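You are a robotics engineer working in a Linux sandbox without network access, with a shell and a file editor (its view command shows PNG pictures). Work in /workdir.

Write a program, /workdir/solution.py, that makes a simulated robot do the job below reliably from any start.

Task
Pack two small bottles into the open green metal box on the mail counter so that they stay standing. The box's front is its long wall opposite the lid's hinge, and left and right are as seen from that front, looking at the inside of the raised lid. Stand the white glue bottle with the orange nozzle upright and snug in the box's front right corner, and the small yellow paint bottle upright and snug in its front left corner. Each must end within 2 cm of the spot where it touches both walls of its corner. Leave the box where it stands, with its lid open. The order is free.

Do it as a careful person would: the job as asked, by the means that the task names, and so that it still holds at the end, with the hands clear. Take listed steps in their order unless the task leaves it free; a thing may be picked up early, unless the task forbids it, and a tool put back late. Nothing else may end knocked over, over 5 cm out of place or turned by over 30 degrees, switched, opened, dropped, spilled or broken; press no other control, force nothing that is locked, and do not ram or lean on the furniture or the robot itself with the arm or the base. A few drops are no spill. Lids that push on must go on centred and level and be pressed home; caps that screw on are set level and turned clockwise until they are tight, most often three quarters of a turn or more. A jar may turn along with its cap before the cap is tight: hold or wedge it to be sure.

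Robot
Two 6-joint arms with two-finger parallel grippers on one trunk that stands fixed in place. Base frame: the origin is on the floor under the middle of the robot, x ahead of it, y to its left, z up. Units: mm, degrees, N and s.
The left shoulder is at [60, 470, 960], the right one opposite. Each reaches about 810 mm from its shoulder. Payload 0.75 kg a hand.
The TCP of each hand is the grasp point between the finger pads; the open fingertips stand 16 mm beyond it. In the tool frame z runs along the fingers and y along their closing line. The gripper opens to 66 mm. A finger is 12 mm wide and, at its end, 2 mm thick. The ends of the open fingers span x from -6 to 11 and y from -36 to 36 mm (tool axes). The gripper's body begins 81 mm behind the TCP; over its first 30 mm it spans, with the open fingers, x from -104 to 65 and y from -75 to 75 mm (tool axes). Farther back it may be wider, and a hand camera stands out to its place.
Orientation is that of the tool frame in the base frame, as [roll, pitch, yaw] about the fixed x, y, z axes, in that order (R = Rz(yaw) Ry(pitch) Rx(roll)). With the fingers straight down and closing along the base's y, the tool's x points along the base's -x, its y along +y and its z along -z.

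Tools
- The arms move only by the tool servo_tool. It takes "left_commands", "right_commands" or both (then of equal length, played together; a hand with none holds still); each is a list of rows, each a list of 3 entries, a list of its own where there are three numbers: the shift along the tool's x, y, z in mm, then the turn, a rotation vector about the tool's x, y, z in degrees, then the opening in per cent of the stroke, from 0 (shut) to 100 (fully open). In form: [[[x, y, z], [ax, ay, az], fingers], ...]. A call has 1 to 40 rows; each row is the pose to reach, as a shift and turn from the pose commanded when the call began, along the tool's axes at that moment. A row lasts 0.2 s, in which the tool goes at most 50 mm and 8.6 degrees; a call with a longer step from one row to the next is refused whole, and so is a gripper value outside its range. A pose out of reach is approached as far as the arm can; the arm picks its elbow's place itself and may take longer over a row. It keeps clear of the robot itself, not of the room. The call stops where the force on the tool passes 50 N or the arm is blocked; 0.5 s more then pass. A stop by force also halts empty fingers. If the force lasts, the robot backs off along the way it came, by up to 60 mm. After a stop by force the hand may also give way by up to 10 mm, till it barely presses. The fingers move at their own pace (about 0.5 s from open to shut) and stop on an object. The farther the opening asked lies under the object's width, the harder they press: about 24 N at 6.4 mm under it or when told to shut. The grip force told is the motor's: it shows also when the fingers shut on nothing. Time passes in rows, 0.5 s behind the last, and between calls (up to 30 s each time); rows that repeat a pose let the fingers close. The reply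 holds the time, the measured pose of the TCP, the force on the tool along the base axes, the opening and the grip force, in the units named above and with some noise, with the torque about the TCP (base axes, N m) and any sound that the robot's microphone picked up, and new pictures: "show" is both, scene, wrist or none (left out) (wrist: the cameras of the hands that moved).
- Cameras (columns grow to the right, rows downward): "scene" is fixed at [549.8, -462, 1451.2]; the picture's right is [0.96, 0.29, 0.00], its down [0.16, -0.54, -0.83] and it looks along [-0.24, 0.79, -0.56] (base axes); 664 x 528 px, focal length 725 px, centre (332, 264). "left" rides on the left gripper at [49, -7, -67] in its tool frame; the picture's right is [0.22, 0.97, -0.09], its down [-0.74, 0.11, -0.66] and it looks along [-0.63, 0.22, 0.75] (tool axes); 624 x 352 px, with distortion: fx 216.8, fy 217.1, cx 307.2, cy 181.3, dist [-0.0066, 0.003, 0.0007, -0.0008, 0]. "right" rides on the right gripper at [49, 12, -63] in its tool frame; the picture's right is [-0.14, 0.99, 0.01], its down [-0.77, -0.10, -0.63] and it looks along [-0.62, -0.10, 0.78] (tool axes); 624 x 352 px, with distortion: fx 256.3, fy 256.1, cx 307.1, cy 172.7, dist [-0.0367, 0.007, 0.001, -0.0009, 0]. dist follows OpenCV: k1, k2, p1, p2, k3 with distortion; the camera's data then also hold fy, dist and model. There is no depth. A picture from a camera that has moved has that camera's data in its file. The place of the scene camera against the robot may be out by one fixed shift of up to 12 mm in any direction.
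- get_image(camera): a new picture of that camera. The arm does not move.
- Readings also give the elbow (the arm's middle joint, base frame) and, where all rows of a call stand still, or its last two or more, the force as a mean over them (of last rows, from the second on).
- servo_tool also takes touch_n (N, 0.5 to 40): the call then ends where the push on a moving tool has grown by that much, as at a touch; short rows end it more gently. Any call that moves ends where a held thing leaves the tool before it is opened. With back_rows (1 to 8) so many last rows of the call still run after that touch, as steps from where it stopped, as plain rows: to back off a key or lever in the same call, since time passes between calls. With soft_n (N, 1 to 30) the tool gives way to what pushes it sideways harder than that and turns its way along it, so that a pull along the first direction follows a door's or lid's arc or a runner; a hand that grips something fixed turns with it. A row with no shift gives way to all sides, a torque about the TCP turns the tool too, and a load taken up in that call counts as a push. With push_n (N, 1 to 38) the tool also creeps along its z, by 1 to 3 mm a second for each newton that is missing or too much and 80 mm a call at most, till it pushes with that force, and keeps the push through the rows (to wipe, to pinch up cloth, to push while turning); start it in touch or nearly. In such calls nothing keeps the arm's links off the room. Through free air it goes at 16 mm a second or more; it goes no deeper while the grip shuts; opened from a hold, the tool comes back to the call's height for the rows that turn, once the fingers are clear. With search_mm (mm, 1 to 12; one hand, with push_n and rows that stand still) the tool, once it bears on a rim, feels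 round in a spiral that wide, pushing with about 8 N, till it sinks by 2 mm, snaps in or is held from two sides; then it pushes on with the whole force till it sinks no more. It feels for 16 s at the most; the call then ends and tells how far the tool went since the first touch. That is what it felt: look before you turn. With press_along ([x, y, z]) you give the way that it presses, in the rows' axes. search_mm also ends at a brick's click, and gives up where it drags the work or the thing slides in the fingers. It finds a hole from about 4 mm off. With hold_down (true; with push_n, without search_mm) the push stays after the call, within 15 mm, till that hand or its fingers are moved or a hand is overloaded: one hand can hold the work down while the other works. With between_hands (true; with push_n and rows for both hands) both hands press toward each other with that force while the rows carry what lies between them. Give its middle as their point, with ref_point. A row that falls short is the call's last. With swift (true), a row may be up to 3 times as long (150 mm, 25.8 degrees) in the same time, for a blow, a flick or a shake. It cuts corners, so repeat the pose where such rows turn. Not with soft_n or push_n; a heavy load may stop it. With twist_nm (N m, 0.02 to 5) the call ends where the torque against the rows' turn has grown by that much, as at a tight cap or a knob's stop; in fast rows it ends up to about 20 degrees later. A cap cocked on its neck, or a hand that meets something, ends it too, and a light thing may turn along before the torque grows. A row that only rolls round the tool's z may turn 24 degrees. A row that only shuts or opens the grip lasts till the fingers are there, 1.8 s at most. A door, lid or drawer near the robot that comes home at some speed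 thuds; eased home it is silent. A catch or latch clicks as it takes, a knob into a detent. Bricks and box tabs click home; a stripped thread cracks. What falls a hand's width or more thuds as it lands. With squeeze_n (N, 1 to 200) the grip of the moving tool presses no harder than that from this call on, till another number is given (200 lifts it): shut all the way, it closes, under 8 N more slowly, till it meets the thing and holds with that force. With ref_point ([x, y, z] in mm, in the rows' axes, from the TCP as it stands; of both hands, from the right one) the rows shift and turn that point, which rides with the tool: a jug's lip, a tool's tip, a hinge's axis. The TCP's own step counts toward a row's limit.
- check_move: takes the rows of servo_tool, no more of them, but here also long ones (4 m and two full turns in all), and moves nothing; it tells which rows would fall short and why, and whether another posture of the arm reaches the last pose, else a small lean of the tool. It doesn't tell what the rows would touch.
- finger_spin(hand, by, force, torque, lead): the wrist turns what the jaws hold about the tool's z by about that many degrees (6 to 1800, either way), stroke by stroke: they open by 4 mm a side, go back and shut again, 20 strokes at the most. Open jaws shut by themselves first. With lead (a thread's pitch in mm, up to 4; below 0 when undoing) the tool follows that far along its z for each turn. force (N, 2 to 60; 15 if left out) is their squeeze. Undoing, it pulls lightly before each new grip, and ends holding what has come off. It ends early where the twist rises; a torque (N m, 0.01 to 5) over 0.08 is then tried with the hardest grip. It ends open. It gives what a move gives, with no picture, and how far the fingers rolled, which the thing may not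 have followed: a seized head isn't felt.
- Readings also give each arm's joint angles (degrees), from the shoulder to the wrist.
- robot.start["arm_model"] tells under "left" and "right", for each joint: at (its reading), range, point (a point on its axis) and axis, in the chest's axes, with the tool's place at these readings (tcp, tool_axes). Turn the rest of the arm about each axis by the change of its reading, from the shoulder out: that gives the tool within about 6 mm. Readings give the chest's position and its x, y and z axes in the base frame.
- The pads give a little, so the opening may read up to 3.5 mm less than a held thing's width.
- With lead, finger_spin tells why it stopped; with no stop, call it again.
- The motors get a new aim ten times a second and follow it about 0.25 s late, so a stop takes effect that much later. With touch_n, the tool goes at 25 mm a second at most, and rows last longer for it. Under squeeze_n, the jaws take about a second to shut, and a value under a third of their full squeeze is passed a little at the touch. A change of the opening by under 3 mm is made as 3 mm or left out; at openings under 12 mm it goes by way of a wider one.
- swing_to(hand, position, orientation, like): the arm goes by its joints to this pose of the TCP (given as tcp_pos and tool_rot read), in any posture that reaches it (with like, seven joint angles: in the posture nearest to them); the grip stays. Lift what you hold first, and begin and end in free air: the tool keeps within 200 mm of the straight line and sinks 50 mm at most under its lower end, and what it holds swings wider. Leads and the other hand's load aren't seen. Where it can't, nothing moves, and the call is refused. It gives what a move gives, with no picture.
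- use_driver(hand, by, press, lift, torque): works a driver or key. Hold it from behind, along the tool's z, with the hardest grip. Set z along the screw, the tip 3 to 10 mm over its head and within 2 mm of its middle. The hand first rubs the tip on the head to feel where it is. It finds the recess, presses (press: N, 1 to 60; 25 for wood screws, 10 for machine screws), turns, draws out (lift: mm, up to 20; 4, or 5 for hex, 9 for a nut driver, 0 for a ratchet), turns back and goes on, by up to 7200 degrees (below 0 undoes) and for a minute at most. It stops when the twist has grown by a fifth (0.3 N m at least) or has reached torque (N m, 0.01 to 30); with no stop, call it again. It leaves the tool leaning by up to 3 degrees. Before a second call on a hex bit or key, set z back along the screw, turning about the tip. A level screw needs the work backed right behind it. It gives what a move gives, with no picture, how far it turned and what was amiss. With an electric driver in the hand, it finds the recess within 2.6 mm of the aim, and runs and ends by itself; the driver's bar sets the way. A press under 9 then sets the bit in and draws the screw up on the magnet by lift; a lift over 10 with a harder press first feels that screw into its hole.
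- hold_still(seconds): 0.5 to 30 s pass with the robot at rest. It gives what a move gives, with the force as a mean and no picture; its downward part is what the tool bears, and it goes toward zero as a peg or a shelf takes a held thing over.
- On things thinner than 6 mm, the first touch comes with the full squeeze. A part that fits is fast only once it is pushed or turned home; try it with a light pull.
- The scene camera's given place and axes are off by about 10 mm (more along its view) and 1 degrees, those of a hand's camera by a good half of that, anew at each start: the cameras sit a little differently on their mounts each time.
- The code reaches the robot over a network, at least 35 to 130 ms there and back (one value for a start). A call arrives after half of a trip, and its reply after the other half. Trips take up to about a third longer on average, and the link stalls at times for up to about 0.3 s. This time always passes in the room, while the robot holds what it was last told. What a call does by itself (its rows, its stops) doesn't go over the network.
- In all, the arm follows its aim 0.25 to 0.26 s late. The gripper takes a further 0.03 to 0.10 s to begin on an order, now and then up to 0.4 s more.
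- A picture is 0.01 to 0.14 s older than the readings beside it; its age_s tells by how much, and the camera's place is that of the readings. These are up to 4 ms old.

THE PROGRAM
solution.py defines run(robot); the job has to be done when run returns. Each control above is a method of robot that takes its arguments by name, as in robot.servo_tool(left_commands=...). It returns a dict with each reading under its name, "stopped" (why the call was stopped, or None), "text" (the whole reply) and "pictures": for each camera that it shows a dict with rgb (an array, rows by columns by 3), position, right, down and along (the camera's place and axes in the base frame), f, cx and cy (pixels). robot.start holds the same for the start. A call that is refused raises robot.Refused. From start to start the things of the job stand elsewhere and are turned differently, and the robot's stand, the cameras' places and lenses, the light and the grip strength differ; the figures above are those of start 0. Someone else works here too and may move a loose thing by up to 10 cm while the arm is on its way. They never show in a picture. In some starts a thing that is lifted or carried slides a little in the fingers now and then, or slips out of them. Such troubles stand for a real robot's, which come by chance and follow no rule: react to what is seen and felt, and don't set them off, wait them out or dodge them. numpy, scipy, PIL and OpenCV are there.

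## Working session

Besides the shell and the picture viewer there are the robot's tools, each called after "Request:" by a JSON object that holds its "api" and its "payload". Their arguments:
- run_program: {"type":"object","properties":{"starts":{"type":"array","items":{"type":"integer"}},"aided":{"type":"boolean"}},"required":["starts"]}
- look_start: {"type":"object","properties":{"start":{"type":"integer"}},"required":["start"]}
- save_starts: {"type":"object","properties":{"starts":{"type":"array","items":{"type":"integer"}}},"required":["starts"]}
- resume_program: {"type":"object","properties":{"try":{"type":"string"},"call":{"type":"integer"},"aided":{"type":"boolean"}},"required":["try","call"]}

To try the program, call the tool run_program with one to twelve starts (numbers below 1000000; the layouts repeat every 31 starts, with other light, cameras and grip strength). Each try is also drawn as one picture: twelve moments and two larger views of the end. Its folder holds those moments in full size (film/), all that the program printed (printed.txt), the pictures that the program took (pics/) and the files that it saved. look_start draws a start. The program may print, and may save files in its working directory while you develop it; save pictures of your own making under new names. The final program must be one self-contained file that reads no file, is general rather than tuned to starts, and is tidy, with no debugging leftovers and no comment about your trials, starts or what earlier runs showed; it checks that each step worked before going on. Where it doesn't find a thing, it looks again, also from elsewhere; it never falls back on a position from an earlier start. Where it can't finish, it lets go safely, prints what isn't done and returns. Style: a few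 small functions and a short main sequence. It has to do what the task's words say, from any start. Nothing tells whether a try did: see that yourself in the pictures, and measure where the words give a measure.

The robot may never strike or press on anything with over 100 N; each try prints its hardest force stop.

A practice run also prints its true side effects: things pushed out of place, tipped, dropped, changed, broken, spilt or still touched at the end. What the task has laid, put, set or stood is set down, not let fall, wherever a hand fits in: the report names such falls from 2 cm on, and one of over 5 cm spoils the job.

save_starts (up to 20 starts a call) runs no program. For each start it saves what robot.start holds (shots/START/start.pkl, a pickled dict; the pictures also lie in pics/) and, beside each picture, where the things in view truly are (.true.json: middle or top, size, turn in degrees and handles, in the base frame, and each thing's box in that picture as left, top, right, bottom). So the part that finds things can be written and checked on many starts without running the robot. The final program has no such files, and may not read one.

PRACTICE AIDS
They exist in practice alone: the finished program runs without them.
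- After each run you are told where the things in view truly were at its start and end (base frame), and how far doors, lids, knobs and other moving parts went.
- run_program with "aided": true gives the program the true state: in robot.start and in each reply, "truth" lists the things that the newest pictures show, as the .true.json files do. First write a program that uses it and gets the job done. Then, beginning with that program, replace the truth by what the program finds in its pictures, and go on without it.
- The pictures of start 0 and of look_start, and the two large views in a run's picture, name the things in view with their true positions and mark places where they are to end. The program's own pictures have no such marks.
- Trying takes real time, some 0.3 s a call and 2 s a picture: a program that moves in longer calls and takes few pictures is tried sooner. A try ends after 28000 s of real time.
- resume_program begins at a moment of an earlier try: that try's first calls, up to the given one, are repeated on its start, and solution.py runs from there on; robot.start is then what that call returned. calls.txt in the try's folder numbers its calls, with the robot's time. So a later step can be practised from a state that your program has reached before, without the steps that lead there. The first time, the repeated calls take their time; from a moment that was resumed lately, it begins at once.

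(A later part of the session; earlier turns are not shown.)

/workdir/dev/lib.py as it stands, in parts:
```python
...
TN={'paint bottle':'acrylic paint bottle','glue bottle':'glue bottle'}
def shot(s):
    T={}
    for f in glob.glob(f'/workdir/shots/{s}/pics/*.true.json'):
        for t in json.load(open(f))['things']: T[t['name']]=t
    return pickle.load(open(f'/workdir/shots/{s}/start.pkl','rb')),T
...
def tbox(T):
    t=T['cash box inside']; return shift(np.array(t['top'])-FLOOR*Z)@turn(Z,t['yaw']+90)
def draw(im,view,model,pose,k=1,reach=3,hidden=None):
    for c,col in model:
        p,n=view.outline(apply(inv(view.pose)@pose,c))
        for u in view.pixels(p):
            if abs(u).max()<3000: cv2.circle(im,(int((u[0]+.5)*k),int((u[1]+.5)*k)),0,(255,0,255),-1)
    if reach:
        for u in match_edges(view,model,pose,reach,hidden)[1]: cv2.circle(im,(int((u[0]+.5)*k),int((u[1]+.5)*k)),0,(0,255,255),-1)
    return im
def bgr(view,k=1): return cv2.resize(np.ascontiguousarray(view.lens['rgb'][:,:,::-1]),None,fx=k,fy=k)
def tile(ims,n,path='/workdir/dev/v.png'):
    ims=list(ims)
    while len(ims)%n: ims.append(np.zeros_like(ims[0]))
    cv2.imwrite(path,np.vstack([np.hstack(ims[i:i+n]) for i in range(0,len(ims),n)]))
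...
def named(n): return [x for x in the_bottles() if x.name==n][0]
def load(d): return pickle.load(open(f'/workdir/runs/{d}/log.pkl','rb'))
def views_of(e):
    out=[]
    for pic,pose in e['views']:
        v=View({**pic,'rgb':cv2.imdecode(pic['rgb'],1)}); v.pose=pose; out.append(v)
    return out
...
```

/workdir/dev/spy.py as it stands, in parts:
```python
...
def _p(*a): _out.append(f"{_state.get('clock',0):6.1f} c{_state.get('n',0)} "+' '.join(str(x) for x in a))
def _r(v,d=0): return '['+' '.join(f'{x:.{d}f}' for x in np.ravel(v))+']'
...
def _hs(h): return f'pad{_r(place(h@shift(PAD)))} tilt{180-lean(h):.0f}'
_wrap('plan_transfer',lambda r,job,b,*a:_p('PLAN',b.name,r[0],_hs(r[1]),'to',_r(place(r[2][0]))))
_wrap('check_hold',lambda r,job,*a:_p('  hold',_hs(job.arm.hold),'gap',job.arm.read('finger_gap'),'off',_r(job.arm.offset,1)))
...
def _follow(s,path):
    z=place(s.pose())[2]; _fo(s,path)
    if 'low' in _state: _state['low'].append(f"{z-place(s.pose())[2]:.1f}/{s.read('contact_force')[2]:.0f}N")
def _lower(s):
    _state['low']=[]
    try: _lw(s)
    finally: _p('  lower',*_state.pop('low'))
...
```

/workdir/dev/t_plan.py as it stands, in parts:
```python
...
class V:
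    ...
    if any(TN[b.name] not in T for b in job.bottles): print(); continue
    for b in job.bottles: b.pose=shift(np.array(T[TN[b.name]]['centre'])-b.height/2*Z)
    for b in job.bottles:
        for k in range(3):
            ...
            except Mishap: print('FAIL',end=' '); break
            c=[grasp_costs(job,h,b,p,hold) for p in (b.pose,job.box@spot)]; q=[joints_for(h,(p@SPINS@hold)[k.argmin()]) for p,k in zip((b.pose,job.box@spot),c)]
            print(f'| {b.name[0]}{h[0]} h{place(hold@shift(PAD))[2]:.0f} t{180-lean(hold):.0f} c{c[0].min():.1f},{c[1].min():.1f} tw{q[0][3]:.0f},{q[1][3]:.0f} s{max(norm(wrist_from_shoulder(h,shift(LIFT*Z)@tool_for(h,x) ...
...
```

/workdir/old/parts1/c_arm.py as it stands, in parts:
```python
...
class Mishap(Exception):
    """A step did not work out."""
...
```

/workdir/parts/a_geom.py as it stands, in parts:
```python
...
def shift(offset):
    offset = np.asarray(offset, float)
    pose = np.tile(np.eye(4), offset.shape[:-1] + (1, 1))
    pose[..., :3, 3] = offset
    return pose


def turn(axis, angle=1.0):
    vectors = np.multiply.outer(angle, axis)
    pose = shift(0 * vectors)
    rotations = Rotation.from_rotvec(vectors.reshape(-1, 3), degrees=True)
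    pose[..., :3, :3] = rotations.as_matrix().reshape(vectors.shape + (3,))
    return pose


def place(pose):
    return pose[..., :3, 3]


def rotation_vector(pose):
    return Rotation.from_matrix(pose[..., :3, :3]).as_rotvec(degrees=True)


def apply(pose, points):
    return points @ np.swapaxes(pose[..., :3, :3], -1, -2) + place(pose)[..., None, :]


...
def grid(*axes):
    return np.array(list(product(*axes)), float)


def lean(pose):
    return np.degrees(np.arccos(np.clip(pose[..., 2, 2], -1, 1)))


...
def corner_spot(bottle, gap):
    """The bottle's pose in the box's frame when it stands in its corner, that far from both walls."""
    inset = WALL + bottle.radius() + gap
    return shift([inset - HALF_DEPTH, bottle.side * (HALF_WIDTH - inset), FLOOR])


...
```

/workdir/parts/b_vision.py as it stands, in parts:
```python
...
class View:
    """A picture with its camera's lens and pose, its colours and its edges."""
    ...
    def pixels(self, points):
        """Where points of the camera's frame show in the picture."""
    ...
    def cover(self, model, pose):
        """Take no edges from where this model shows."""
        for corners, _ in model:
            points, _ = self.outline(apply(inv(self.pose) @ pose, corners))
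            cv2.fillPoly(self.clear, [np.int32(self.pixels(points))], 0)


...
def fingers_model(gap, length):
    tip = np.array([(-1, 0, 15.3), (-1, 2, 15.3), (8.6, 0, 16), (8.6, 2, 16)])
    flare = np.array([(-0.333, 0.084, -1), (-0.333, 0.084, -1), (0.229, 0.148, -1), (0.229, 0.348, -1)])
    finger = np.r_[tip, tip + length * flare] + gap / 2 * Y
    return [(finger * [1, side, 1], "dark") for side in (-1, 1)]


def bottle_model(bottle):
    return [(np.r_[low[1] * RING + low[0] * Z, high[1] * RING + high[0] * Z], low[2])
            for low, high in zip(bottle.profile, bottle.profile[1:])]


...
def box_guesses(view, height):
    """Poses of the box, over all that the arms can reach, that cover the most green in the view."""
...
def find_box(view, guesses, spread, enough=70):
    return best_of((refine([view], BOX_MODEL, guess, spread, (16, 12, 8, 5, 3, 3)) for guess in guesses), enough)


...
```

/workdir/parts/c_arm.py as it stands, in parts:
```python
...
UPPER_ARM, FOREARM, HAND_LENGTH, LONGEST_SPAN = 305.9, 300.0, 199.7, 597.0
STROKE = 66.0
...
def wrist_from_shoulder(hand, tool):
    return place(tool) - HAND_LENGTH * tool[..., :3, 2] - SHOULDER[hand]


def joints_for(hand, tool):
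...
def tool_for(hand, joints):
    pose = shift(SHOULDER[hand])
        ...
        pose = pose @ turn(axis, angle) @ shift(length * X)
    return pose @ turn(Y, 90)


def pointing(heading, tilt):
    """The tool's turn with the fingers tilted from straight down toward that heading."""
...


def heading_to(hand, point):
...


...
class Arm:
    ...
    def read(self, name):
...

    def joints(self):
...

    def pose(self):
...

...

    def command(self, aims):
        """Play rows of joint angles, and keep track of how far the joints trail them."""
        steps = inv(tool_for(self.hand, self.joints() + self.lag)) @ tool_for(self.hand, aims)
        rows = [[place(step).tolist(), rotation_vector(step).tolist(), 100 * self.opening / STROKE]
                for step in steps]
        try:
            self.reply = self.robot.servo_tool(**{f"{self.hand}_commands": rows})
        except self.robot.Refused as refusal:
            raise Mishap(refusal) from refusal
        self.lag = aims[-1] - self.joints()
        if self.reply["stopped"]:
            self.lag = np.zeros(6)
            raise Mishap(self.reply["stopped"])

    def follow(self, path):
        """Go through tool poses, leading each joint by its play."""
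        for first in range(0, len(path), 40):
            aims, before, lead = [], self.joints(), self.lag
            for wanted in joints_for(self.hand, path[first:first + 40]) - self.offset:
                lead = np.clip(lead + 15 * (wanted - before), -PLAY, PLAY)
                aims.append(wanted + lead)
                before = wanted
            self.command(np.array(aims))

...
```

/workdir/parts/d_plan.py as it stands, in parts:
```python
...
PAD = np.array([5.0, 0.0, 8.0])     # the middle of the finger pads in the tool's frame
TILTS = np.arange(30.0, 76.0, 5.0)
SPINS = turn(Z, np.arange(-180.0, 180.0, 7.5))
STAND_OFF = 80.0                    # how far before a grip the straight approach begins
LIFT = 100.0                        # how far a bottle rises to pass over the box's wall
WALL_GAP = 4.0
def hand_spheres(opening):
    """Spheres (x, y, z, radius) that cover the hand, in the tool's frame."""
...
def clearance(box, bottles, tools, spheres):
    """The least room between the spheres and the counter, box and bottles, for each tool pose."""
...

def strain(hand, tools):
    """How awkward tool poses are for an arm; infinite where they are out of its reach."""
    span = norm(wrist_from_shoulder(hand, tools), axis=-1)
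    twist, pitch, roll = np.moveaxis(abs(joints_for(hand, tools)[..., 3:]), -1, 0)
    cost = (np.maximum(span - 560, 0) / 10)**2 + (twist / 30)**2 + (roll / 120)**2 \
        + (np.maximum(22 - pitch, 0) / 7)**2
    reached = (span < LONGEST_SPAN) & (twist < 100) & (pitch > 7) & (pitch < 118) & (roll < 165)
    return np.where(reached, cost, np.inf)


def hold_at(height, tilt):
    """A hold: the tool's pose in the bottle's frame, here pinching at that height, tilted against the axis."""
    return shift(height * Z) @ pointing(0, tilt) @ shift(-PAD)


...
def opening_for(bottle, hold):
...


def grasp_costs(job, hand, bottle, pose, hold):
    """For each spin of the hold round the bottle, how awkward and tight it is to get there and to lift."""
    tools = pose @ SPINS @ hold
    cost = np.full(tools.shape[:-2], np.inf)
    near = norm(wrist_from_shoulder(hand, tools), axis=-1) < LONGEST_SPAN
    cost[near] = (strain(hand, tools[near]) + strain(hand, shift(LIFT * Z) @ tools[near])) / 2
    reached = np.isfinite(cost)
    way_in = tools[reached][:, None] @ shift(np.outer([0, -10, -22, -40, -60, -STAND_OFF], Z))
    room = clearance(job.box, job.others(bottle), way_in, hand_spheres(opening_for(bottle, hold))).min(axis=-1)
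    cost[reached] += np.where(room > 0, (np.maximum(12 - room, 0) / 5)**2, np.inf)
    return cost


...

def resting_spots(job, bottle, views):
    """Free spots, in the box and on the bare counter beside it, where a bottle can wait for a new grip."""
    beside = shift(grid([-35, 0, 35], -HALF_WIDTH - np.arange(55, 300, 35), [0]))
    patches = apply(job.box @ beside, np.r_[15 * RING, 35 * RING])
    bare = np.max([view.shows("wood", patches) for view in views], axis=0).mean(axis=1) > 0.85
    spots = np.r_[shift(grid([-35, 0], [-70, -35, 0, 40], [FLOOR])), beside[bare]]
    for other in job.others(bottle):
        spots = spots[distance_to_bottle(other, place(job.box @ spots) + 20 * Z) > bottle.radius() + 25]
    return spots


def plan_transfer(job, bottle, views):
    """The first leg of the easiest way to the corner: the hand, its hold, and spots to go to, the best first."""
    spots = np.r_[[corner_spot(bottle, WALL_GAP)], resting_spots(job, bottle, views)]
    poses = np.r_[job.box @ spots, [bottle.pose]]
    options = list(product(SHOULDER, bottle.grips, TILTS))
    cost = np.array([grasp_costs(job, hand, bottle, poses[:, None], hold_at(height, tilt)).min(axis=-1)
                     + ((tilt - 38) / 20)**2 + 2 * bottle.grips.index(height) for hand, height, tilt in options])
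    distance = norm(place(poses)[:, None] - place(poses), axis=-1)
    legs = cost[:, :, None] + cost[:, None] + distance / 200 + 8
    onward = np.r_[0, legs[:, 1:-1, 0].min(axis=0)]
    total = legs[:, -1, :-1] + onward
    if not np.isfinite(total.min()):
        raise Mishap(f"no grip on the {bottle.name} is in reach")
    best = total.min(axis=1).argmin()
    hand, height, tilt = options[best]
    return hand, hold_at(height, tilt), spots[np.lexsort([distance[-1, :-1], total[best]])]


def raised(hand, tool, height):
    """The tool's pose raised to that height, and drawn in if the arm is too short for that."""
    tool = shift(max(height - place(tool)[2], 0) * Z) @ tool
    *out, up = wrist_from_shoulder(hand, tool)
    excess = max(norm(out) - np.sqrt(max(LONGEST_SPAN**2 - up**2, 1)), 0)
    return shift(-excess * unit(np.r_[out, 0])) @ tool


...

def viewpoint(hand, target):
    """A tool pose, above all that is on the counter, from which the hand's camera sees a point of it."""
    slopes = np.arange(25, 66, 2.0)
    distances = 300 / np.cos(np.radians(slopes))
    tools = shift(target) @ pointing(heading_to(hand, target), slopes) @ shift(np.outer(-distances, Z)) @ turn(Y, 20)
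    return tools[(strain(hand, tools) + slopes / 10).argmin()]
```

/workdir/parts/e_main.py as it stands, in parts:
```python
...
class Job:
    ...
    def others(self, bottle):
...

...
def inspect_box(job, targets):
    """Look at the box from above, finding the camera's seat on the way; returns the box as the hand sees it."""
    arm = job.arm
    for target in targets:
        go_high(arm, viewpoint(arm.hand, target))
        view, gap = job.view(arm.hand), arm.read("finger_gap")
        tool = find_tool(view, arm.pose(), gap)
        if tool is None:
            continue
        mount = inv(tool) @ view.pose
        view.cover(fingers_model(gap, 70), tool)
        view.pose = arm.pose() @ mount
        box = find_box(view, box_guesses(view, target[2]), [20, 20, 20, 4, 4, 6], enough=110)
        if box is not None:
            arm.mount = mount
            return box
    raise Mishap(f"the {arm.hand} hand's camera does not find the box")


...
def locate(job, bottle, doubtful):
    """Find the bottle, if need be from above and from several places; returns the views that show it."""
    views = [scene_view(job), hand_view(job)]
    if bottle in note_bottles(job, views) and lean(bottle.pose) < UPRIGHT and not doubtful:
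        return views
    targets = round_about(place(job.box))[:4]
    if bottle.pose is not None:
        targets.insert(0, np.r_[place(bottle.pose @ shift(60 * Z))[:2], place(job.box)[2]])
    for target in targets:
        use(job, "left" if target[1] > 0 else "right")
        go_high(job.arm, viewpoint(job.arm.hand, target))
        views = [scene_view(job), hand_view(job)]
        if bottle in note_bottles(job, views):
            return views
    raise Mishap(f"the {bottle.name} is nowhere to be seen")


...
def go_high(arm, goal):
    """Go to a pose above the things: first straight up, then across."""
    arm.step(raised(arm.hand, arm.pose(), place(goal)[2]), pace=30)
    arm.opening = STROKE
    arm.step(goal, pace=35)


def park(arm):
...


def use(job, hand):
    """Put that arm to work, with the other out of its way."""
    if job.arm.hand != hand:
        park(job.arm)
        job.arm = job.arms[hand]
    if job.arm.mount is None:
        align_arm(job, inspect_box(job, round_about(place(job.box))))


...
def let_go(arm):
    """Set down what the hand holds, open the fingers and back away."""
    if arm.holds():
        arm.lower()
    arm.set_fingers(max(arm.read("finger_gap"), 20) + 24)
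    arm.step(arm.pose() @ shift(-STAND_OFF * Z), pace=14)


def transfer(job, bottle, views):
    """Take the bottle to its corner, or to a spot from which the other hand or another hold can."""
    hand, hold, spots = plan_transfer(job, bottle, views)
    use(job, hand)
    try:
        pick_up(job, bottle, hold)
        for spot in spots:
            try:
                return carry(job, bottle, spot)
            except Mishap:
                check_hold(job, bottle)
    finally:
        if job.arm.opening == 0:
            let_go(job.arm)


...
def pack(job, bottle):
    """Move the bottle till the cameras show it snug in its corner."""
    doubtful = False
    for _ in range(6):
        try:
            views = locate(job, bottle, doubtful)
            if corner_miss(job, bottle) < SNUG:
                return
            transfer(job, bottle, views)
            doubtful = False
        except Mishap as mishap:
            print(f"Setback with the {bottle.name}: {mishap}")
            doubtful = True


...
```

```bash
cd /workdir && cat > dev/full.py <<'EOF'
from lib import *
# full.py run:call ...   whole hand pictures with overlays
ims=[]
for a in sys.argv[1:]:
    d,n=a.split(':')
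    e=[e for e in load(d) if e['n']==int(n)][0]; v=views_of(e)[-1]; b=named(e['name']); p=e['pose'] if e['pose'] is not None else e['before']
    v.cover(fingers_model(e['gap'],70),e['tool'])
    if e['gap']<30: v.cover(bottle_model(b),p)
    im=draw(bgr(v),v,BOX_MODEL,e['box'],1,10); draw(im,v,bottle_model(b),p,1,0); im=np.ascontiguousarray(im[::-1,::-1])
    cv2.putText(im,f"{a} {e['score']:.2f}",(2,15),0,.5,(255,255,0),2); ims.append(im)
tile(ims,2)
EOF
python3 dev/full.py 007_start34:75 007_start34:77 007_start34:109 007_start34:148 007_start103:126 007_start100:47
```

```text
(no output)
```

View /workdir/dev/v.png

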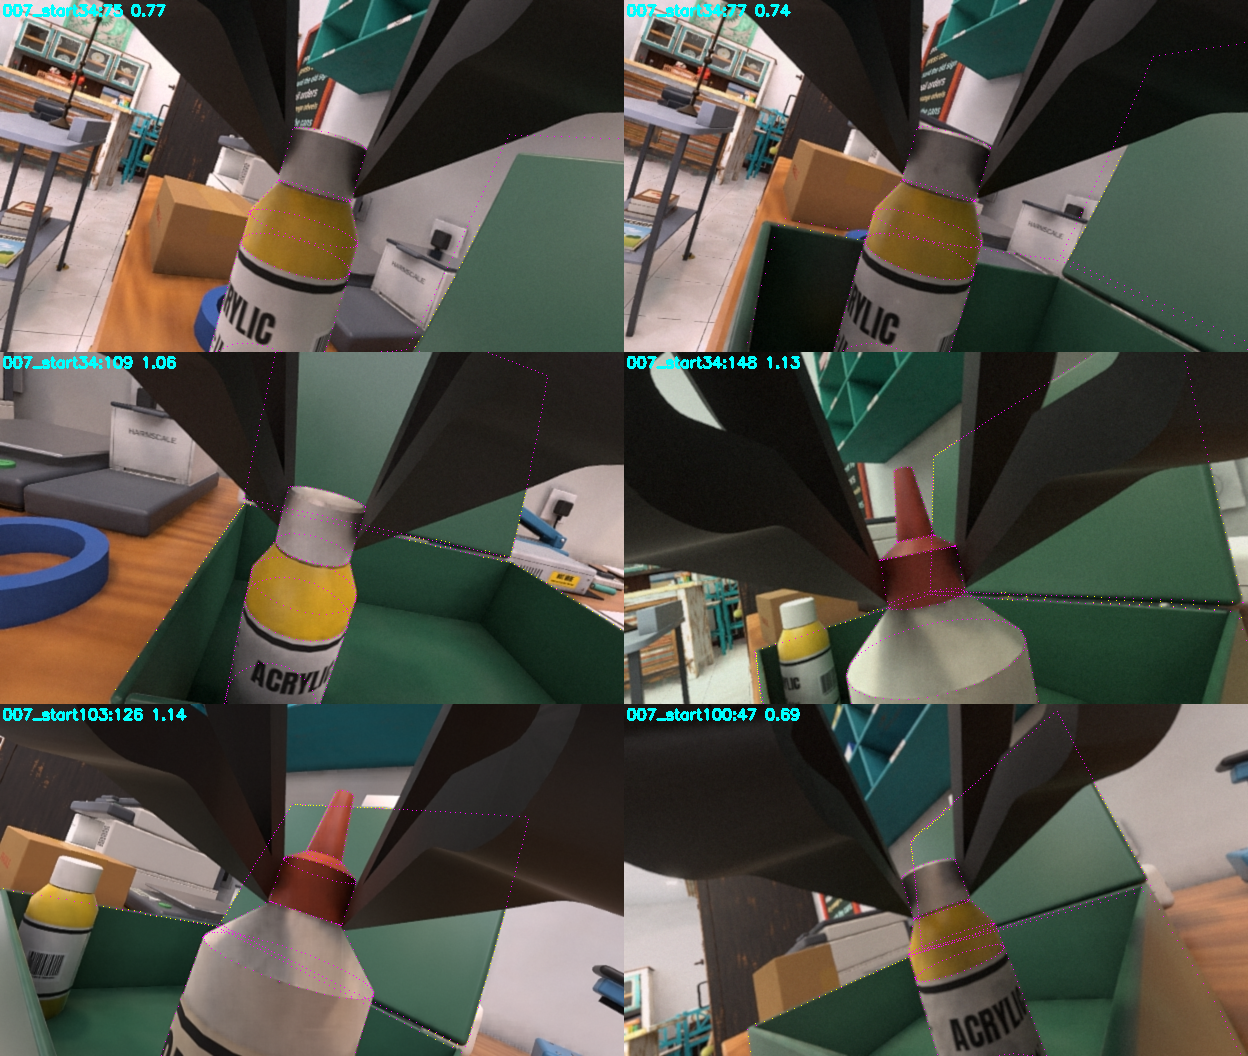

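```bash
cd /workdir
cat > dev/ed.py <<'EOF'
def sub(f,a,b):
    f='/workdir/'+f; s=open(f).read(); assert s.count(a)==1,(f,a,s.count(a)); open(f,'w').write(s.replace(a,b))
def between(f,a,b,new):
    f='/workdir/'+f; s=open(f).read(); i=s.index(a); j=s.index(b,i+1) if b else len(s); open(f,'w').write(s[:i]+new+s[j:])
EOF
cat > dev/z.py <<'EOF'
from ed import *
f='parts/c_arm.py'
between(f,'    def command(self','    def follow(','''    def order(self, control, aim, **arguments):
        """Call one of the robot's controls, and keep track of how far the joints trail their aim."""
        try:
            self.reply = control(**arguments)
        except self.robot.Refused as refusal:
            raise Mishap(refusal) from refusal
        self.lag = aim - self.joints()
        if self.reply["stopped"]:
            self.lag = np.zeros(6)
            raise Mishap(self.reply["stopped"])

    def swing(self, goal):
        """Go to a pose in free air by the joints, ending in the usual posture."""
        aim = joints_for(self.hand, goal) - self.offset
        tool = tool_for(self.hand, aim)
        self.order(self.robot.swing_to, aim, hand=self.hand, position=place(tool).tolist(),
                   orientation=Rotation.from_matrix(tool[:3, :3]).as_euler("xyz", degrees=True).tolist(),
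                   like=list(self.robot.start[f"{self.hand}_joint angles"]))

    def command(self, aims):
        """Play rows of joint angles."""
        steps = inv(tool_for(self.hand, self.joints() + self.lag)) @ tool_for(self.hand, aims)
        rows = [[place(step).tolist(), rotation_vector(step).tolist(), 100 * self.opening / STROKE]
                for step in steps]
        self.order(self.robot.servo_tool, aims[-1], **{f"{self.hand}_commands": rows})

''')
f='parts/d_plan.py'
between(f,'def strain(','def hold_at(','''def strain(arm, tools):
    """How awkward tool poses are for an arm; infinite where they are out of reach or the wrist is straight."""
    span = norm(wrist_from_shoulder(arm.hand, tools), axis=-1)
    twist, pitch, roll = np.moveaxis((joints_for(arm.hand, tools) - arm.offset)[..., 3:], -1, 0)
    cost = (np.maximum(span - 560, 0) / 10)**2 + (twist / 20)**2 + (roll / 120)**2 \\
        + (np.maximum(22 - pitch, 0) / 6)**2
    reached = (span < LONGEST_SPAN) & (abs(twist) < 100) & (pitch > 8) & (pitch < 118) & (abs(roll) < 165)
    return np.where(reached, cost, np.inf)


''')
between(f,'def grasp_costs(','def resting_spots(','''def grasp_costs(job, arm, bottle, pose, hold, stand_off):
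    """For each spin of the hold round the bottle, how awkward and tight it is there, before it and above it."""
    tools = pose @ SPINS @ hold
    cost = np.full(tools.shape[:-2], np.inf)
    near = norm(wrist_from_shoulder(arm.hand, tools), axis=-1) < LONGEST_SPAN
    stops = np.array([tools[near], tools[near] @ shift(-stand_off * Z), shift(LIFT * Z) @ tools[near]])
    cost[near] = strain(arm, stops).mean(axis=0)
    reached = np.isfinite(cost)
    way_in = tools[reached][:, None] @ shift(np.outer(np.linspace(0, -stand_off, 7), Z))
    room = clearance(job.box, job.others(bottle), way_in, hand_spheres(opening_for(bottle, hold))).min(axis=-1)
    cost[reached] += np.where(room > 0, (np.maximum(12 - room, 0) / 5)**2, np.inf)
    return cost


def best_grasp(job, bottle, pose, hold, stay=True):
    """The best tool pose that has the hold on the bottle in that pose; stay favours the hand's present turn.

    A bottle that is already in the hand may lean a little where that gains reach.
    """
    leans, stand_off = (np.arange(-8, 9, 2), 0) if job.arm.holds() else ([0], STAND_OFF)
    holds = turn(hold[:3, 1], leans) @ hold
    tools = (pose @ SPINS @ holds[:, None]).reshape(-1, 4, 4)
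    cost = np.concatenate([grasp_costs(job, job.arm, bottle, pose, each, stand_off) + 1.5 * abs(angle)
                           for each, angle in zip(holds, leans)])
    cost += 0.5 * stay * norm(rotation_vector(inv(job.arm.pose()) @ tools), axis=-1)
    if not np.isfinite(cost.min()):
        raise Mishap(f"there is no room or reach for the hand at the {bottle.name}")
    return tools[cost.argmin()]


''')
between(f,'def plan_transfer(','def raised(','''def plan_transfer(job, bottle, views):
    """The first leg of the easiest way to the corner: the arm, its hold, and spots to go to, the best first."""
    spots = np.r_[[corner_spot(bottle, WALL_GAP)], resting_spots(job, bottle, views)]
    ends = job.box @ spots
    starts = np.r_[[bottle.pose], ends[1:]]
    options = list(product(job.arms.values(), bottle.grips, TILTS))
    distance = norm(place(starts)[:, None] - place(ends), axis=-1)

    def leg_costs(arm, height, tilt):
        take, put = (grasp_costs(job, arm, bottle, poses[:, None], hold_at(height, tilt), stand_off).min(axis=-1)
                     for poses, stand_off in ((starts, STAND_OFF), (ends, 0)))
        return take[:, None] + put + distance / 200 + ((tilt - 38) / 15)**2 + 2 * bottle.grips.index(height) + 6

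    legs = np.array([leg_costs(*option) for option in options])
    total = legs[:, 0] + np.r_[0, legs[:, 1:, 0].min(axis=0)]
    if not np.isfinite(total.min()):
        raise Mishap(f"no grip on the {bottle.name} is in reach")
    best = total.min(axis=1).argmin()
    arm, height, tilt = options[best]
    return arm, hold_at(height, tilt), spots[np.lexsort([distance[0], total[best]])]


''')
sub(f,'def viewpoint(hand, target):','def viewpoint(arm, target):')
sub(f,'''    tools = shift(target) @ pointing(heading_to(hand, target), slopes) @ shift(np.outer(-distances, Z)) @ turn(Y, 20)
    return tools[(strain(hand, tools) + slopes / 10).argmin()]''','''    sights = shift(target) @ pointing(heading_to(arm.hand, target), slopes) @ shift(np.outer(-distances, Z))
    tools = sights @ turn(Y, 20)
    return tools[(strain(arm, tools) + slopes / 10).argmin()]''')
sub(f,"TILTS = np.arange(30.0, 76.0, 5.0)","TILTS = np.arange(20.0, 76.0, 5.0)")
f='parts/e_main.py'
sub(f,"viewpoint(arm.hand, target)","viewpoint(arm, target)")
sub(f,'''        use(job, "left" if target[1] > 0 else "right")
        go_high(job.arm, viewpoint(job.arm.hand, target))''','''        use(job, job.arms["left" if target[1] > 0 else "right"])
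        go_high(job.arm, viewpoint(job.arm, target))''')
sub(f,'''    arm.step(raised(arm.hand, arm.pose(), place(goal)[2]), pace=30)
    arm.opening = STROKE
    arm.step(goal, pace=35)
''','''    arm.step(raised(arm.hand, arm.pose(), place(goal)[2] - 40), pace=30)
    arm.swing(goal)
''')
between(f,'def use(','    if job.arm.mount is None','''def use(job, arm):
    """Put that arm to work, with the other out of its way."""
    if job.arm is not arm:
        park(job.arm)
        job.arm = arm
''')
sub(f,"    if job.arm.mount is None:","    if arm.mount is None:")
sub(f,'''    hand, hold, spots = plan_transfer(job, bottle, views)
    use(job, hand)''','''    arm, hold, spots = plan_transfer(job, bottle, views)
    use(job, arm)''')
sub(f,'''        if job.arm.opening == 0:
            let_go(job.arm)''','''        if arm.opening == 0:
            let_go(arm)''')
sub(f,'''    arm.step(arm.pose() @ shift(-STAND_OFF * Z), pace=14)''','''    arm.step(raised(arm.hand, arm.pose() @ shift(-40 * Z), place(arm.pose())[2] + 70), pace=14)''')
f='dev/spy.py'
sub(f,"_p('PLAN',b.name,r[0],","_p('PLAN',b.name,r[0].hand,")
sub(f,"""/{s.read('contact_force')[2]:.0f}N")""","""/{s.read('contact_force')[2]:.0f}N"+_xy(s))
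def _xy(s): return '' if s.hold is None else _r(place(inv(_state['job'].box)@s.pose()@inv(s.hold))).replace(' ',',')""")
sub(f,"_state['low']=[]\n","_state['low']=['/'+_xy(s)]\n")
f='dev/t_plan.py'
between(f,"            c=[grasp","            if corner_miss","""            c=[grasp_costs(job,h,b,p,hold,o) for p,o in ((b.pose,STAND_OFF),(job.box@spot,0))]; h=h.hand; q=[joints_for(h,(p@SPINS@hold)[k.argmin()]) for p,k in zip((b.pose,job.box@spot),c)]; q0=joints_for(h,tool_for(h,q[0])@shift(-STAND_OFF*Z))
            print(f'| {b.name[0]}{h[0]} h{place(hold@shift(PAD))[2]:.0f} t{180-lean(hold):.0f} tw{q0[3]:.0f},{q[1][3]:.0f} s{max(norm(wrist_from_shoulder(h,shift(LIFT*Z)@tool_for(h,x))) for x in q):.0f} p{q0[4]:.0f},{q[1][4]:.0f}',end=' '); b.pose=job.box@spot
""")
EOF
python3 dev/z.py && python3 dev/t_plan.py
cat > dev/z2.py <<'EOF'
from lib import *
# wide vs narrow box fit on logged hand views
for d in sys.argv[1:]:
    d=d.split('/')[-1]
    for e in load(d):
        if len(e['views'])!=1 or e['pose'] is None or e['spread'][0]==10 or TN[e['name']] not in e['truth']: continue
        v=views_of(e)[0]; b=named(e['name']); tool=e['tool']; h='left' if v.lens['f']<236 else 'right'; q=joints_for(h,tool); box=e['box']
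        v.cover(fingers_model(e['gap'],70),tool)
        if e['gap']<30: v.cover(bottle_model(b),e['pose'])
        bf=lambda c: tool@inv(tool_for(h,q+c))@box
        sp=np.array([0.4,0.5,0.8,0.8,0.8,0.8])
        R=[fit([v],BOX_MODEL,bf,sp,(10,7,5,3,3)),fit([v],BOX_MODEL,bf,3*sp,(28,18,10,7,5,3,3))]
        er=[place(tbox(e['truth'])@inv(bf(c))@e['pose']@shift(b.height/2*Z))-e['truth'][TN[b.name]]['centre'] for m,c in R]
        if R[1][0]>max(R[0][0]+12,40): print(d,e['n'],h,f'{R[0][0]:.0f} {R[1][0]:.0f}',er[0].round(),er[1].round(),R[1][1])
EOF
python3 dev/z2.py runs/007_start{34,100,102,103,105}
```

```text
0 [516. 300. 856.] | pl h90 t40 tw3,-10 s583 p43,19 | gl h108 t45 tw1,6 s564 p35,18 
1 [547. 221. 864.] | pr h90 t40 tw-0,-1 s564 p38,37 [ -35 -245]| pl h90 t45 tw3,15 s577 p35,15 | gl h108 t50 tw7,-3 s577 p29,15 
2 [540. 233. 850.] | pr h90 t45 tw-2,-5 s570 p27,31 [ -35 -210]| pl h90 t40 tw0,10 s557 p39,19 | gl h108 t50 tw-5,-2 s595 p30,11 
3 [602. 134. 862.] | pr h90 t45 tw-5,6 s563 p26,31 [ -35 -175]| pl h90 t50 tw4,18 s591 p29,11 | gr h108 t55 tw8,-5 s591 p15,26 
4 [586.  86. 866.] | pr h90 t50 tw-1,1 s585 p18,30 [-35 -70]| pl h90 t45 tw-4,5 s581 p36,20 | gr h108 t50 tw-1,1 s570 p26,28 
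5 [539. 235. 852.] | pr h90 t50 tw-2,2 s560 p18,23 [ -35 -210]| pl h90 t40 tw3,-1 s563 p40,19 | gl h108 t50 tw6,13 s587 p29,12 
6 [565. 244. 868.] | pl h90 t55 tw10,-48 s594 p22,102 | gl h108 t50 tw3,4 s573 p29,16 
7 [608. 151. 864.] | pr h90 t50 tw-2,6 s571 p21,27 [ -35 -175]| pl h90 t55 tw-7,9 s584 p20,14 [  0 -35]| pl h90 t45 tw3,3 s565 p34,19 | gr h108 t60 tw19,-10 s594 p13,21 
8 [552. 235. 860.] | pr h90 t50 tw-4,3 s560 p23,24 [ -35 -245]| pl h90 t45 tw-1,-17 s593 p36,13 | gl h108 t50 tw3,-8 s589 p30,15 
9 [573.  47. 850.] | pr h90 t45 tw-0,-4 s584 p25,34 [-35 -35]| pl h90 t45 tw-7,-10 s573 p33,18 | gr h108 t50 tw2,1 s556 p25,21 
10 [561. 231. 856.] | pr h90 t50 tw2,8 s575 p21,27 [ -35 -210]| pl h90 t40 tw3,1 s584 p43,20 | gr h108 t60 tw-10,6 s590 p14,15 [ -35 -175]| gl h108 t45 tw0,6 s552 p33,23 
12 [534.  95. 852.] | pr h90 t45 tw-2,6 s572 p23,32 [-35 -70]| pl h90 t40 tw-2,-9 s560 p40,22 | gr h108 t45 tw-6,6 s557 p31,31 
13 [569. 177. 864.] | pr h90 t35 tw-4,4 s544 p46,40 [ -35 -280]| pl h90 t60 tw18,-55 s591 p13,100 | gr h108 t60 tw-26,-6 s588 p10,20 
14 [515. 250. 860.] | pr h90 t40 tw-2,3 s555 p40,33 [ -35 -315]| pl h90 t55 tw13,-42 s577 p19,106 | gl h108 t45 tw-3,-5 s576 p36,20 
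16 [603. 139. 850.] | pr h90 t45 tw-2,-3 s565 p26,30 [ -35 -175]| pl h90 t50 tw7,-17 s590 p27,9 | gr h108 t55 tw10,0 s591 p15,25 
17 [576. 285. 864.] | pl h90 t55 tw-2,-46 s581 p19,105 | gl h108 t55 tw4,45 s585 p22,9 
18 [549. 231. 858.] | pr h90 t50 tw-9,-1 s588 p21,30 [ -35 -175]| pl h90 t40 tw-0,-1 s552 p39,20 | gl h108 t50 tw6,10 s588 p30,14 
19 [533. 186. 866.] | pr h90 t40 tw1,-4 s544 p39,34 [ -35 -245]| pl h90 t55 tw-2,46 s569 p18,104 | gr h108 t55 tw9,3 s591 p20,26 
20 [556. 179. 862.] | pr h90 t45 tw3,-3 s570 p26,32 [ -35 -175]| pl h90 t45 tw-1,2 s564 p33,14 | gr h108 t55 tw-9,-1 s596 p17,27 
21 [621. 128. 852.] | pr h90 t65 tw-65,-2 s584 p88,11 [-35 -70]| pl h90 t45 tw2,9 s566 p32,19 | gr h108 t55 tw11,-1 s595 p17,26 
22 [581. 243. 860.] | pr h90 t55 tw-9,-3 s573 p13,21 [ -35 -210]| pl h90 t45 tw-6,4 s564 p33,14 | gr h108 t60 tw-17,-5 s595 p15,14 [ -35 -210]| gl h108 t45 tw-5,-8 s572 p36,24 
23 [584. 225. 854.] | pr h90 t50 tw6,-7 s584 p20,29 [ -35 -210]| pl h90 t45 tw1,-5 s583 p34,13 | gr h66 t60 tw-17,11 s591 p10,12 [ -35 -175]| gl h108 t45 tw-3,1 s569 p35,24 
24 [548. 207. 852.] | pr h90 t40 tw1,-2 s538 p37,32 [ -35 -280]| pl h90 t55 tw-3,-46 s584 p18,104 | gl h108 t50 tw-5,14 s574 p28,14 
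25 [625. 105. 858.] | pr h90 t60 tw-73,5 s593 p21,19 [-35 -70]| pl h90 t50 tw3,-6 s585 p28,12 | gr h108 t60 tw1,8 s579 p12,17 
27 [596. 214. 856.] | pr h90 t45 tw-0,4 s553 p31,27 [ -35 -280]| pl h90 t55 tw-1,53 s593 p20,89 | gl h108 t50 tw8,9 s591 p30,17 
28 [622.  93. 854.] | pr h90 t55 tw37,7 s591 p10,25 [-35 -70]| pl h90 t50 tw-8,-1 s573 p26,13 | gr h108 t55 tw-7,7 s575 p17,22 
29 [594. 189. 858.] | pr h90 t50 tw-13,-6 s580 p20,28 [ -35 -175]| pl h90 t45 tw4,10 s576 p34,16 | gr h108 t55 tw-5,-8 s571 p19,22 [ -35 -175]| gl h108 t50 tw6,-10 s567 p27,19 
30 [581. 137. 858.] | pr h90 t40 tw-6,5 s568 p35,38 [ -35 -175]| pl h90 t45 tw6,-8 s594 p37,17 | gr h108 t55 tw5,-6 s579 p15,23 
46 [557. 122. 852.] | pr h90 t50 tw-34,-0 s586 p17,29 [-35 -70]| pl h90 t40 tw0,8 s555 p39,22 | gr h108 t50 tw-10,-0 s571 p24,27 
0.6329178810119629
007_start102 60 right 78 96 [-2. -2.  3.] [-2. -1.  1.] [ 0.1 -0.2  0.9 -0.3 -1.2  0.6]
007_start102 125 right 101 115 [-0. -0.  0.] [-4. -3.  4.] [ 0.2 -0.8  0.1 -1.3  1.4  1.3]
007_start105 39 right 86 105 [-21. 221.  18.] [-21. 221.  17.] [ 0.2 -0.4  0.9 -0.5 -0.9  0.6]
```

```bash
cd /workdir && cat > dev/z.py <<'EOF'
from ed import *
f='parts/d_plan.py'
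sub(f,"grid([-35, 0, 35], -HALF_WIDTH - np.arange(55, 300, 35), [0])","grid([-65, -35, 0, 35], -HALF_WIDTH - np.arange(55, 300, 30), [0])")
sub(f,"""    spots = np.r_[shift(grid([-35, 0], [-70, -35, 0, 40], [FLOOR])), beside[bare]]
""","""    front, side, _ = abs(place(corner_spot(bottle, 12)))
    spots = np.r_[shift(grid([-front, 0], np.linspace(-side, 40, 5), [FLOOR])), beside[bare]]
""")
f='dev/t_plan.py'
sub(f,"    for b in job.bottles:\n","""    v=View(d['pictures']['scene']); v.pose=job.box@inv(find_box(v,box_guesses(v,860)[:6],[20,20,20,1,1,6]))@v.pose
    for b in job.bottles[::int(sys.argv[1])]:
""")
sub(f,"[V()]","[v]")
EOF
python3 dev/z.py; (python3 dev/t_plan.py 1 > /tmp/a.txt &  python3 dev/t_plan.py -1 > /tmp/b.txt; wait); cat /tmp/a.txt; echo; grep -E "^(6|13|14|17|19|21|24|25|27|28) " /tmp/b.txt
```

```text
0 [516. 300. 856.] | pl h90 t40 tw3,-10 s583 p43,19 | gl h108 t45 tw1,6 s564 p35,18 
1 [547. 221. 864.] | pr h90 t45 tw-1,4 s556 p28,30 [ -65 -205]| pl h90 t40 tw2,8 s550 p40,22 | gl h108 t50 tw7,-3 s577 p29,15 
2 [540. 233. 850.] | pr h90 t45 tw-2,4 s555 p27,29 [ -65 -205]| pl h90 t35 tw2,6 s553 p46,27 | gl h108 t50 tw-5,-2 s595 p30,11 
3 [602. 134. 862.] | pr h90 t40 tw-3,2 s563 p35,37 [ -65 -175]| pl h90 t45 tw5,10 s587 p36,19 | gr h108 t55 tw8,-5 s591 p15,26 
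4 [586.  86. 866.] | pr h90 t45 tw-1,0 s578 p27,34 [-53 -88]| pl h90 t45 tw-0,5 s581 p36,20 | gr h108 t50 tw-1,1 s570 p26,28 
5 [539. 235. 852.] | pr h90 t40 tw-1,-5 s560 p38,36 [ -35 -265]| pl h90 t45 tw-3,-3 s584 p34,11 | gl h108 t50 tw6,13 s587 p29,12 
6 [565. 244. 868.] | pl h90 t55 tw10,-48 s594 p22,102 | gl h108 t50 tw3,4 s573 p29,16 
7 [608. 151. 864.] | pr h90 t45 tw-1,2 s568 p31,32 [ -65 -175]| pl h90 t50 tw-1,6 s580 p27,10 | gr h108 t60 tw19,-10 s594 p13,21 
8 [552. 235. 860.] | pr h90 t50 tw-4,-7 s562 p23,25 [ -65 -205]| pl h90 t40 tw-1,-9 s565 p41,21 | gl h108 t50 tw3,-8 s589 p30,15 
9 [573.  47. 850.] | pr h90 t45 tw-0,-4 s559 p25,30 [-53 -56]| pl h90 t45 tw-3,-10 s577 p34,18 | gr h108 t50 tw2,1 s556 p25,21 
10 [561. 231. 856.] | pr h90 t50 tw2,4 s557 p21,23 [ -65 -205]| pl h90 t40 tw-5,1 s563 p40,20 | gr h66 t55 tw-7,13 s591 p17,15 [ -35 -205]| gl h108 t45 tw3,6 s572 p35,23 
12 [534.  95. 852.] | pr h90 t40 tw-1,5 s566 p32,37 [-53 -88]| pl h90 t40 tw1,-9 s563 p40,22 | gr h108 t45 tw-6,6 s557 p31,31 
13 [569. 177. 864.] | pr h90 t45 tw-8,4 s557 p28,30 [ -65 -175]| pl h90 t40 tw-2,-5 s567 p41,24 | gr h108 t60 tw-26,-6 s588 p10,20 
14 [515. 250. 860.] | pr h90 t45 tw-3,-0 s565 p30,31 [ -65 -205]| pl h90 t35 tw-0,4 s548 p46,27 | gl h108 t45 tw-3,-5 s576 p36,20 
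16 [603. 139. 850.] | pr h90 t55 tw50,0 s584 p12,22 [-53 -88]| pl h90 t40 tw-3,-5 s562 p40,25 | gr h108 t55 tw10,0 s591 p15,25 
17 [576. 285. 864.] | pr h90 t50 tw9,-7 s572 p26,27 [ -65 -265]| pl h90 t45 tw-7,8 s569 p34,14 | gl h108 t55 tw4,45 s585 p22,9 
18 [549. 231. 858.] | pr h90 t40 tw-4,5 s564 p40,34 [ -65 -265]| pl h90 t45 tw-1,-2 s578 p34,12 | gl h108 t50 tw6,10 s588 p30,14 
19 [533. 186. 866.] | pr h90 t40 tw1,-3 s565 p39,38 [ -65 -175]| pl h90 t40 tw-3,-7 s554 p40,22 | gr h108 t55 tw9,3 s591 p20,26 
20 [556. 179. 862.] | pr h90 t55 tw-55,-1 s589 p85,24 [-53 -88]| pl h90 t40 tw3,1 s519 p37,22 | gr h108 t55 tw-9,-1 s596 p17,27 
21 [621. 128. 852.] | pr h90 t40 tw-2,-4 s547 p34,34 [ -65 -205]| pl h90 t55 tw-12,6 s585 p19,12 [0 8]| pl h90 t45 tw2,9 s562 p32,19 | gr h108 t55 tw11,-1 s595 p17,26 
22 [581. 243. 860.] | pr h90 t50 tw-5,-7 s574 p23,27 [ -65 -205]| pl h90 t40 tw-2,2 s559 p40,22 | gr h108 t60 tw-17,12 s595 p15,16 [ -65 -175]| gl h108 t40 tw-5,-6 s550 p42,32 
23 [584. 225. 854.] | pr h90 t45 tw4,-6 s564 p30,31 [ -65 -235]| pl h90 t45 tw7,-5 s581 p35,13 | gr h66 t60 tw-17,29 s591 p10,9 [ -35 -205]| gl h108 t50 tw0,2 s571 p27,16 
24 [548. 207. 852.] | pr h90 t45 tw1,-4 s566 p27,31 [ -65 -175]| pl h90 t35 tw3,2 s561 p47,27 | gl h108 t50 tw-5,14 s574 p28,14 
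25 [625. 105. 858.] | pr h90 t55 tw1,5 s584 p13,23 [-53 -88]| pl h90 t50 tw8,-6 s586 p28,12 | gr h108 t60 tw1,8 s579 p12,17 
27 [596. 214. 856.] | pl h90 t65 tw70,-60 s592 p14,100 | gl h108 t50 tw8,9 s591 p30,17 
28 [622.  93. 854.] | pr h90 t50 tw-11,5 s583 p18,29 [-53 -88]| pl h90 t45 tw-2,-1 s586 p35,21 | gr h108 t55 tw-7,7 s575 p17,22 
29 [594. 189. 858.] | pr h90 t35 tw-4,1 s561 p48,41 [ -65 -265]| pl h90 t50 tw5,22 s596 p29,8 | gr h108 t50 tw-3,3 s583 p29,18 [ -65 -265]| gl h108 t55 tw7,-19 s587 p22,10 
30 [581. 137. 858.] | pr h90 t50 tw-15,-5 s587 p17,30 [-53 -88]| pl h90 t40 tw-2,-5 s550 p39,25 | gr h108 t55 tw5,-6 s579 p15,23 
46 [557. 122. 852.] | pr h90 t45 tw0,-0 s579 p23,33 [-53 -88]| pl h90 t40 tw3,8 s556 p39,22 | gr h108 t50 tw-10,-0 s571 p24,27 
0.4484672546386719

6 [565. 244. 868.] | gl h108 t50 tw3,4 s573 p29,16 | pl h90 t55 tw10,-48 s594 p22,102 
13 [569. 177. 864.] | gr h108 t60 tw-26,-6 s588 p10,20 | pr h90 t45 tw-8,4 s557 p28,30 [ -65 -175]| pl h90 t40 tw9,-5 s568 p42,24 
14 [515. 250. 860.] | gl h108 t45 tw-3,-5 s576 p36,20 | pr h90 t40 tw-2,3 s564 p40,37 [ -65 -235]| pl h90 t40 tw2,6 s551 p39,20 
17 [576. 285. 864.] | gl h108 t55 tw4,45 s585 p22,9 | pr h90 t50 tw9,-7 s572 p26,27 [ -65 -265]| pl h90 t45 tw-7,8 s569 p34,14 
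19 [533. 186. 866.] | gr h108 t55 tw9,3 s591 p20,26 | pr h90 t40 tw1,-0 s546 p39,34 [ -65 -205]| pl h90 t40 tw-1,-7 s574 p42,22 
21 [621. 128. 852.] | gr h108 t55 tw-21,-1 s595 p18,26 | pr h90 t40 tw-2,-4 s547 p34,34 [ -65 -205]| pl h90 t55 tw-12,6 s585 p19,12 [0 8]| pl h90 t45 tw2,9 s562 p32,19 
24 [548. 207. 852.] | gl h108 t50 tw-5,14 s574 p28,14 | pr h90 t40 tw1,-1 s563 p37,36 [ -65 -205]| pl h90 t40 tw-4,3 s564 p40,20 
25 [625. 105. 858.] | gr h108 t60 tw1,8 s579 p12,17 | pr h90 t45 tw0,-0 s564 p33,31 [ -65 -175]| pl h90 t70 tw92,70 s595 p23,87 
27 [596. 214. 856.] | gl h108 t50 tw8,9 s591 p30,17 | pl h90 t65 tw-63,-60 s590 p9,100 
28 [622.  93. 854.] | gr h108 t55 tw-7,7 s575 p17,22 FAIL 
```

```bash
cd /workdir && cat > dev/z2.py <<'EOF'
from lib import *
ims=[]
for s in range(31):
    d,T=shot(s)
    if not T: continue
    box=tbox(T); v=View(d['pictures']['scene']); v.pose=box@inv(find_box(v,box_guesses(v,860)[:6],[20,20,20,1,1,6]))@v.pose
    xs=np.arange(180,-220,-2.); ys=np.arange(0,-500,-2.)
    P=apply(box,grid(xs,ys,[0])); px=v.pixels(apply(inv(v.pose),P)).reshape(len(xs),len(ys),2).astype('float32')
    im=cv2.remap(bgr(v),px,None,1)
    class R: start={}
    job=Job(R); job.box=box
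    for b in job.bottles:
        if TN[b.name] in T: b.pose=shift(np.array(T[TN[b.name]]['centre'])-b.height/2*Z)
    for x,y,_ in place(resting_spots(job,job.bottles[0],[v])):
        if y<-120: cv2.circle(im,(int(-y/2),int((180-x)/2)),3,(255,255,0),-1)
    cv2.putText(im,str(s),(2,15),0,.5,(255,255,0),2); ims.append(im)
tile(ims,6)
EOF
python3 dev/z2.py
```

```text
(no output)
```

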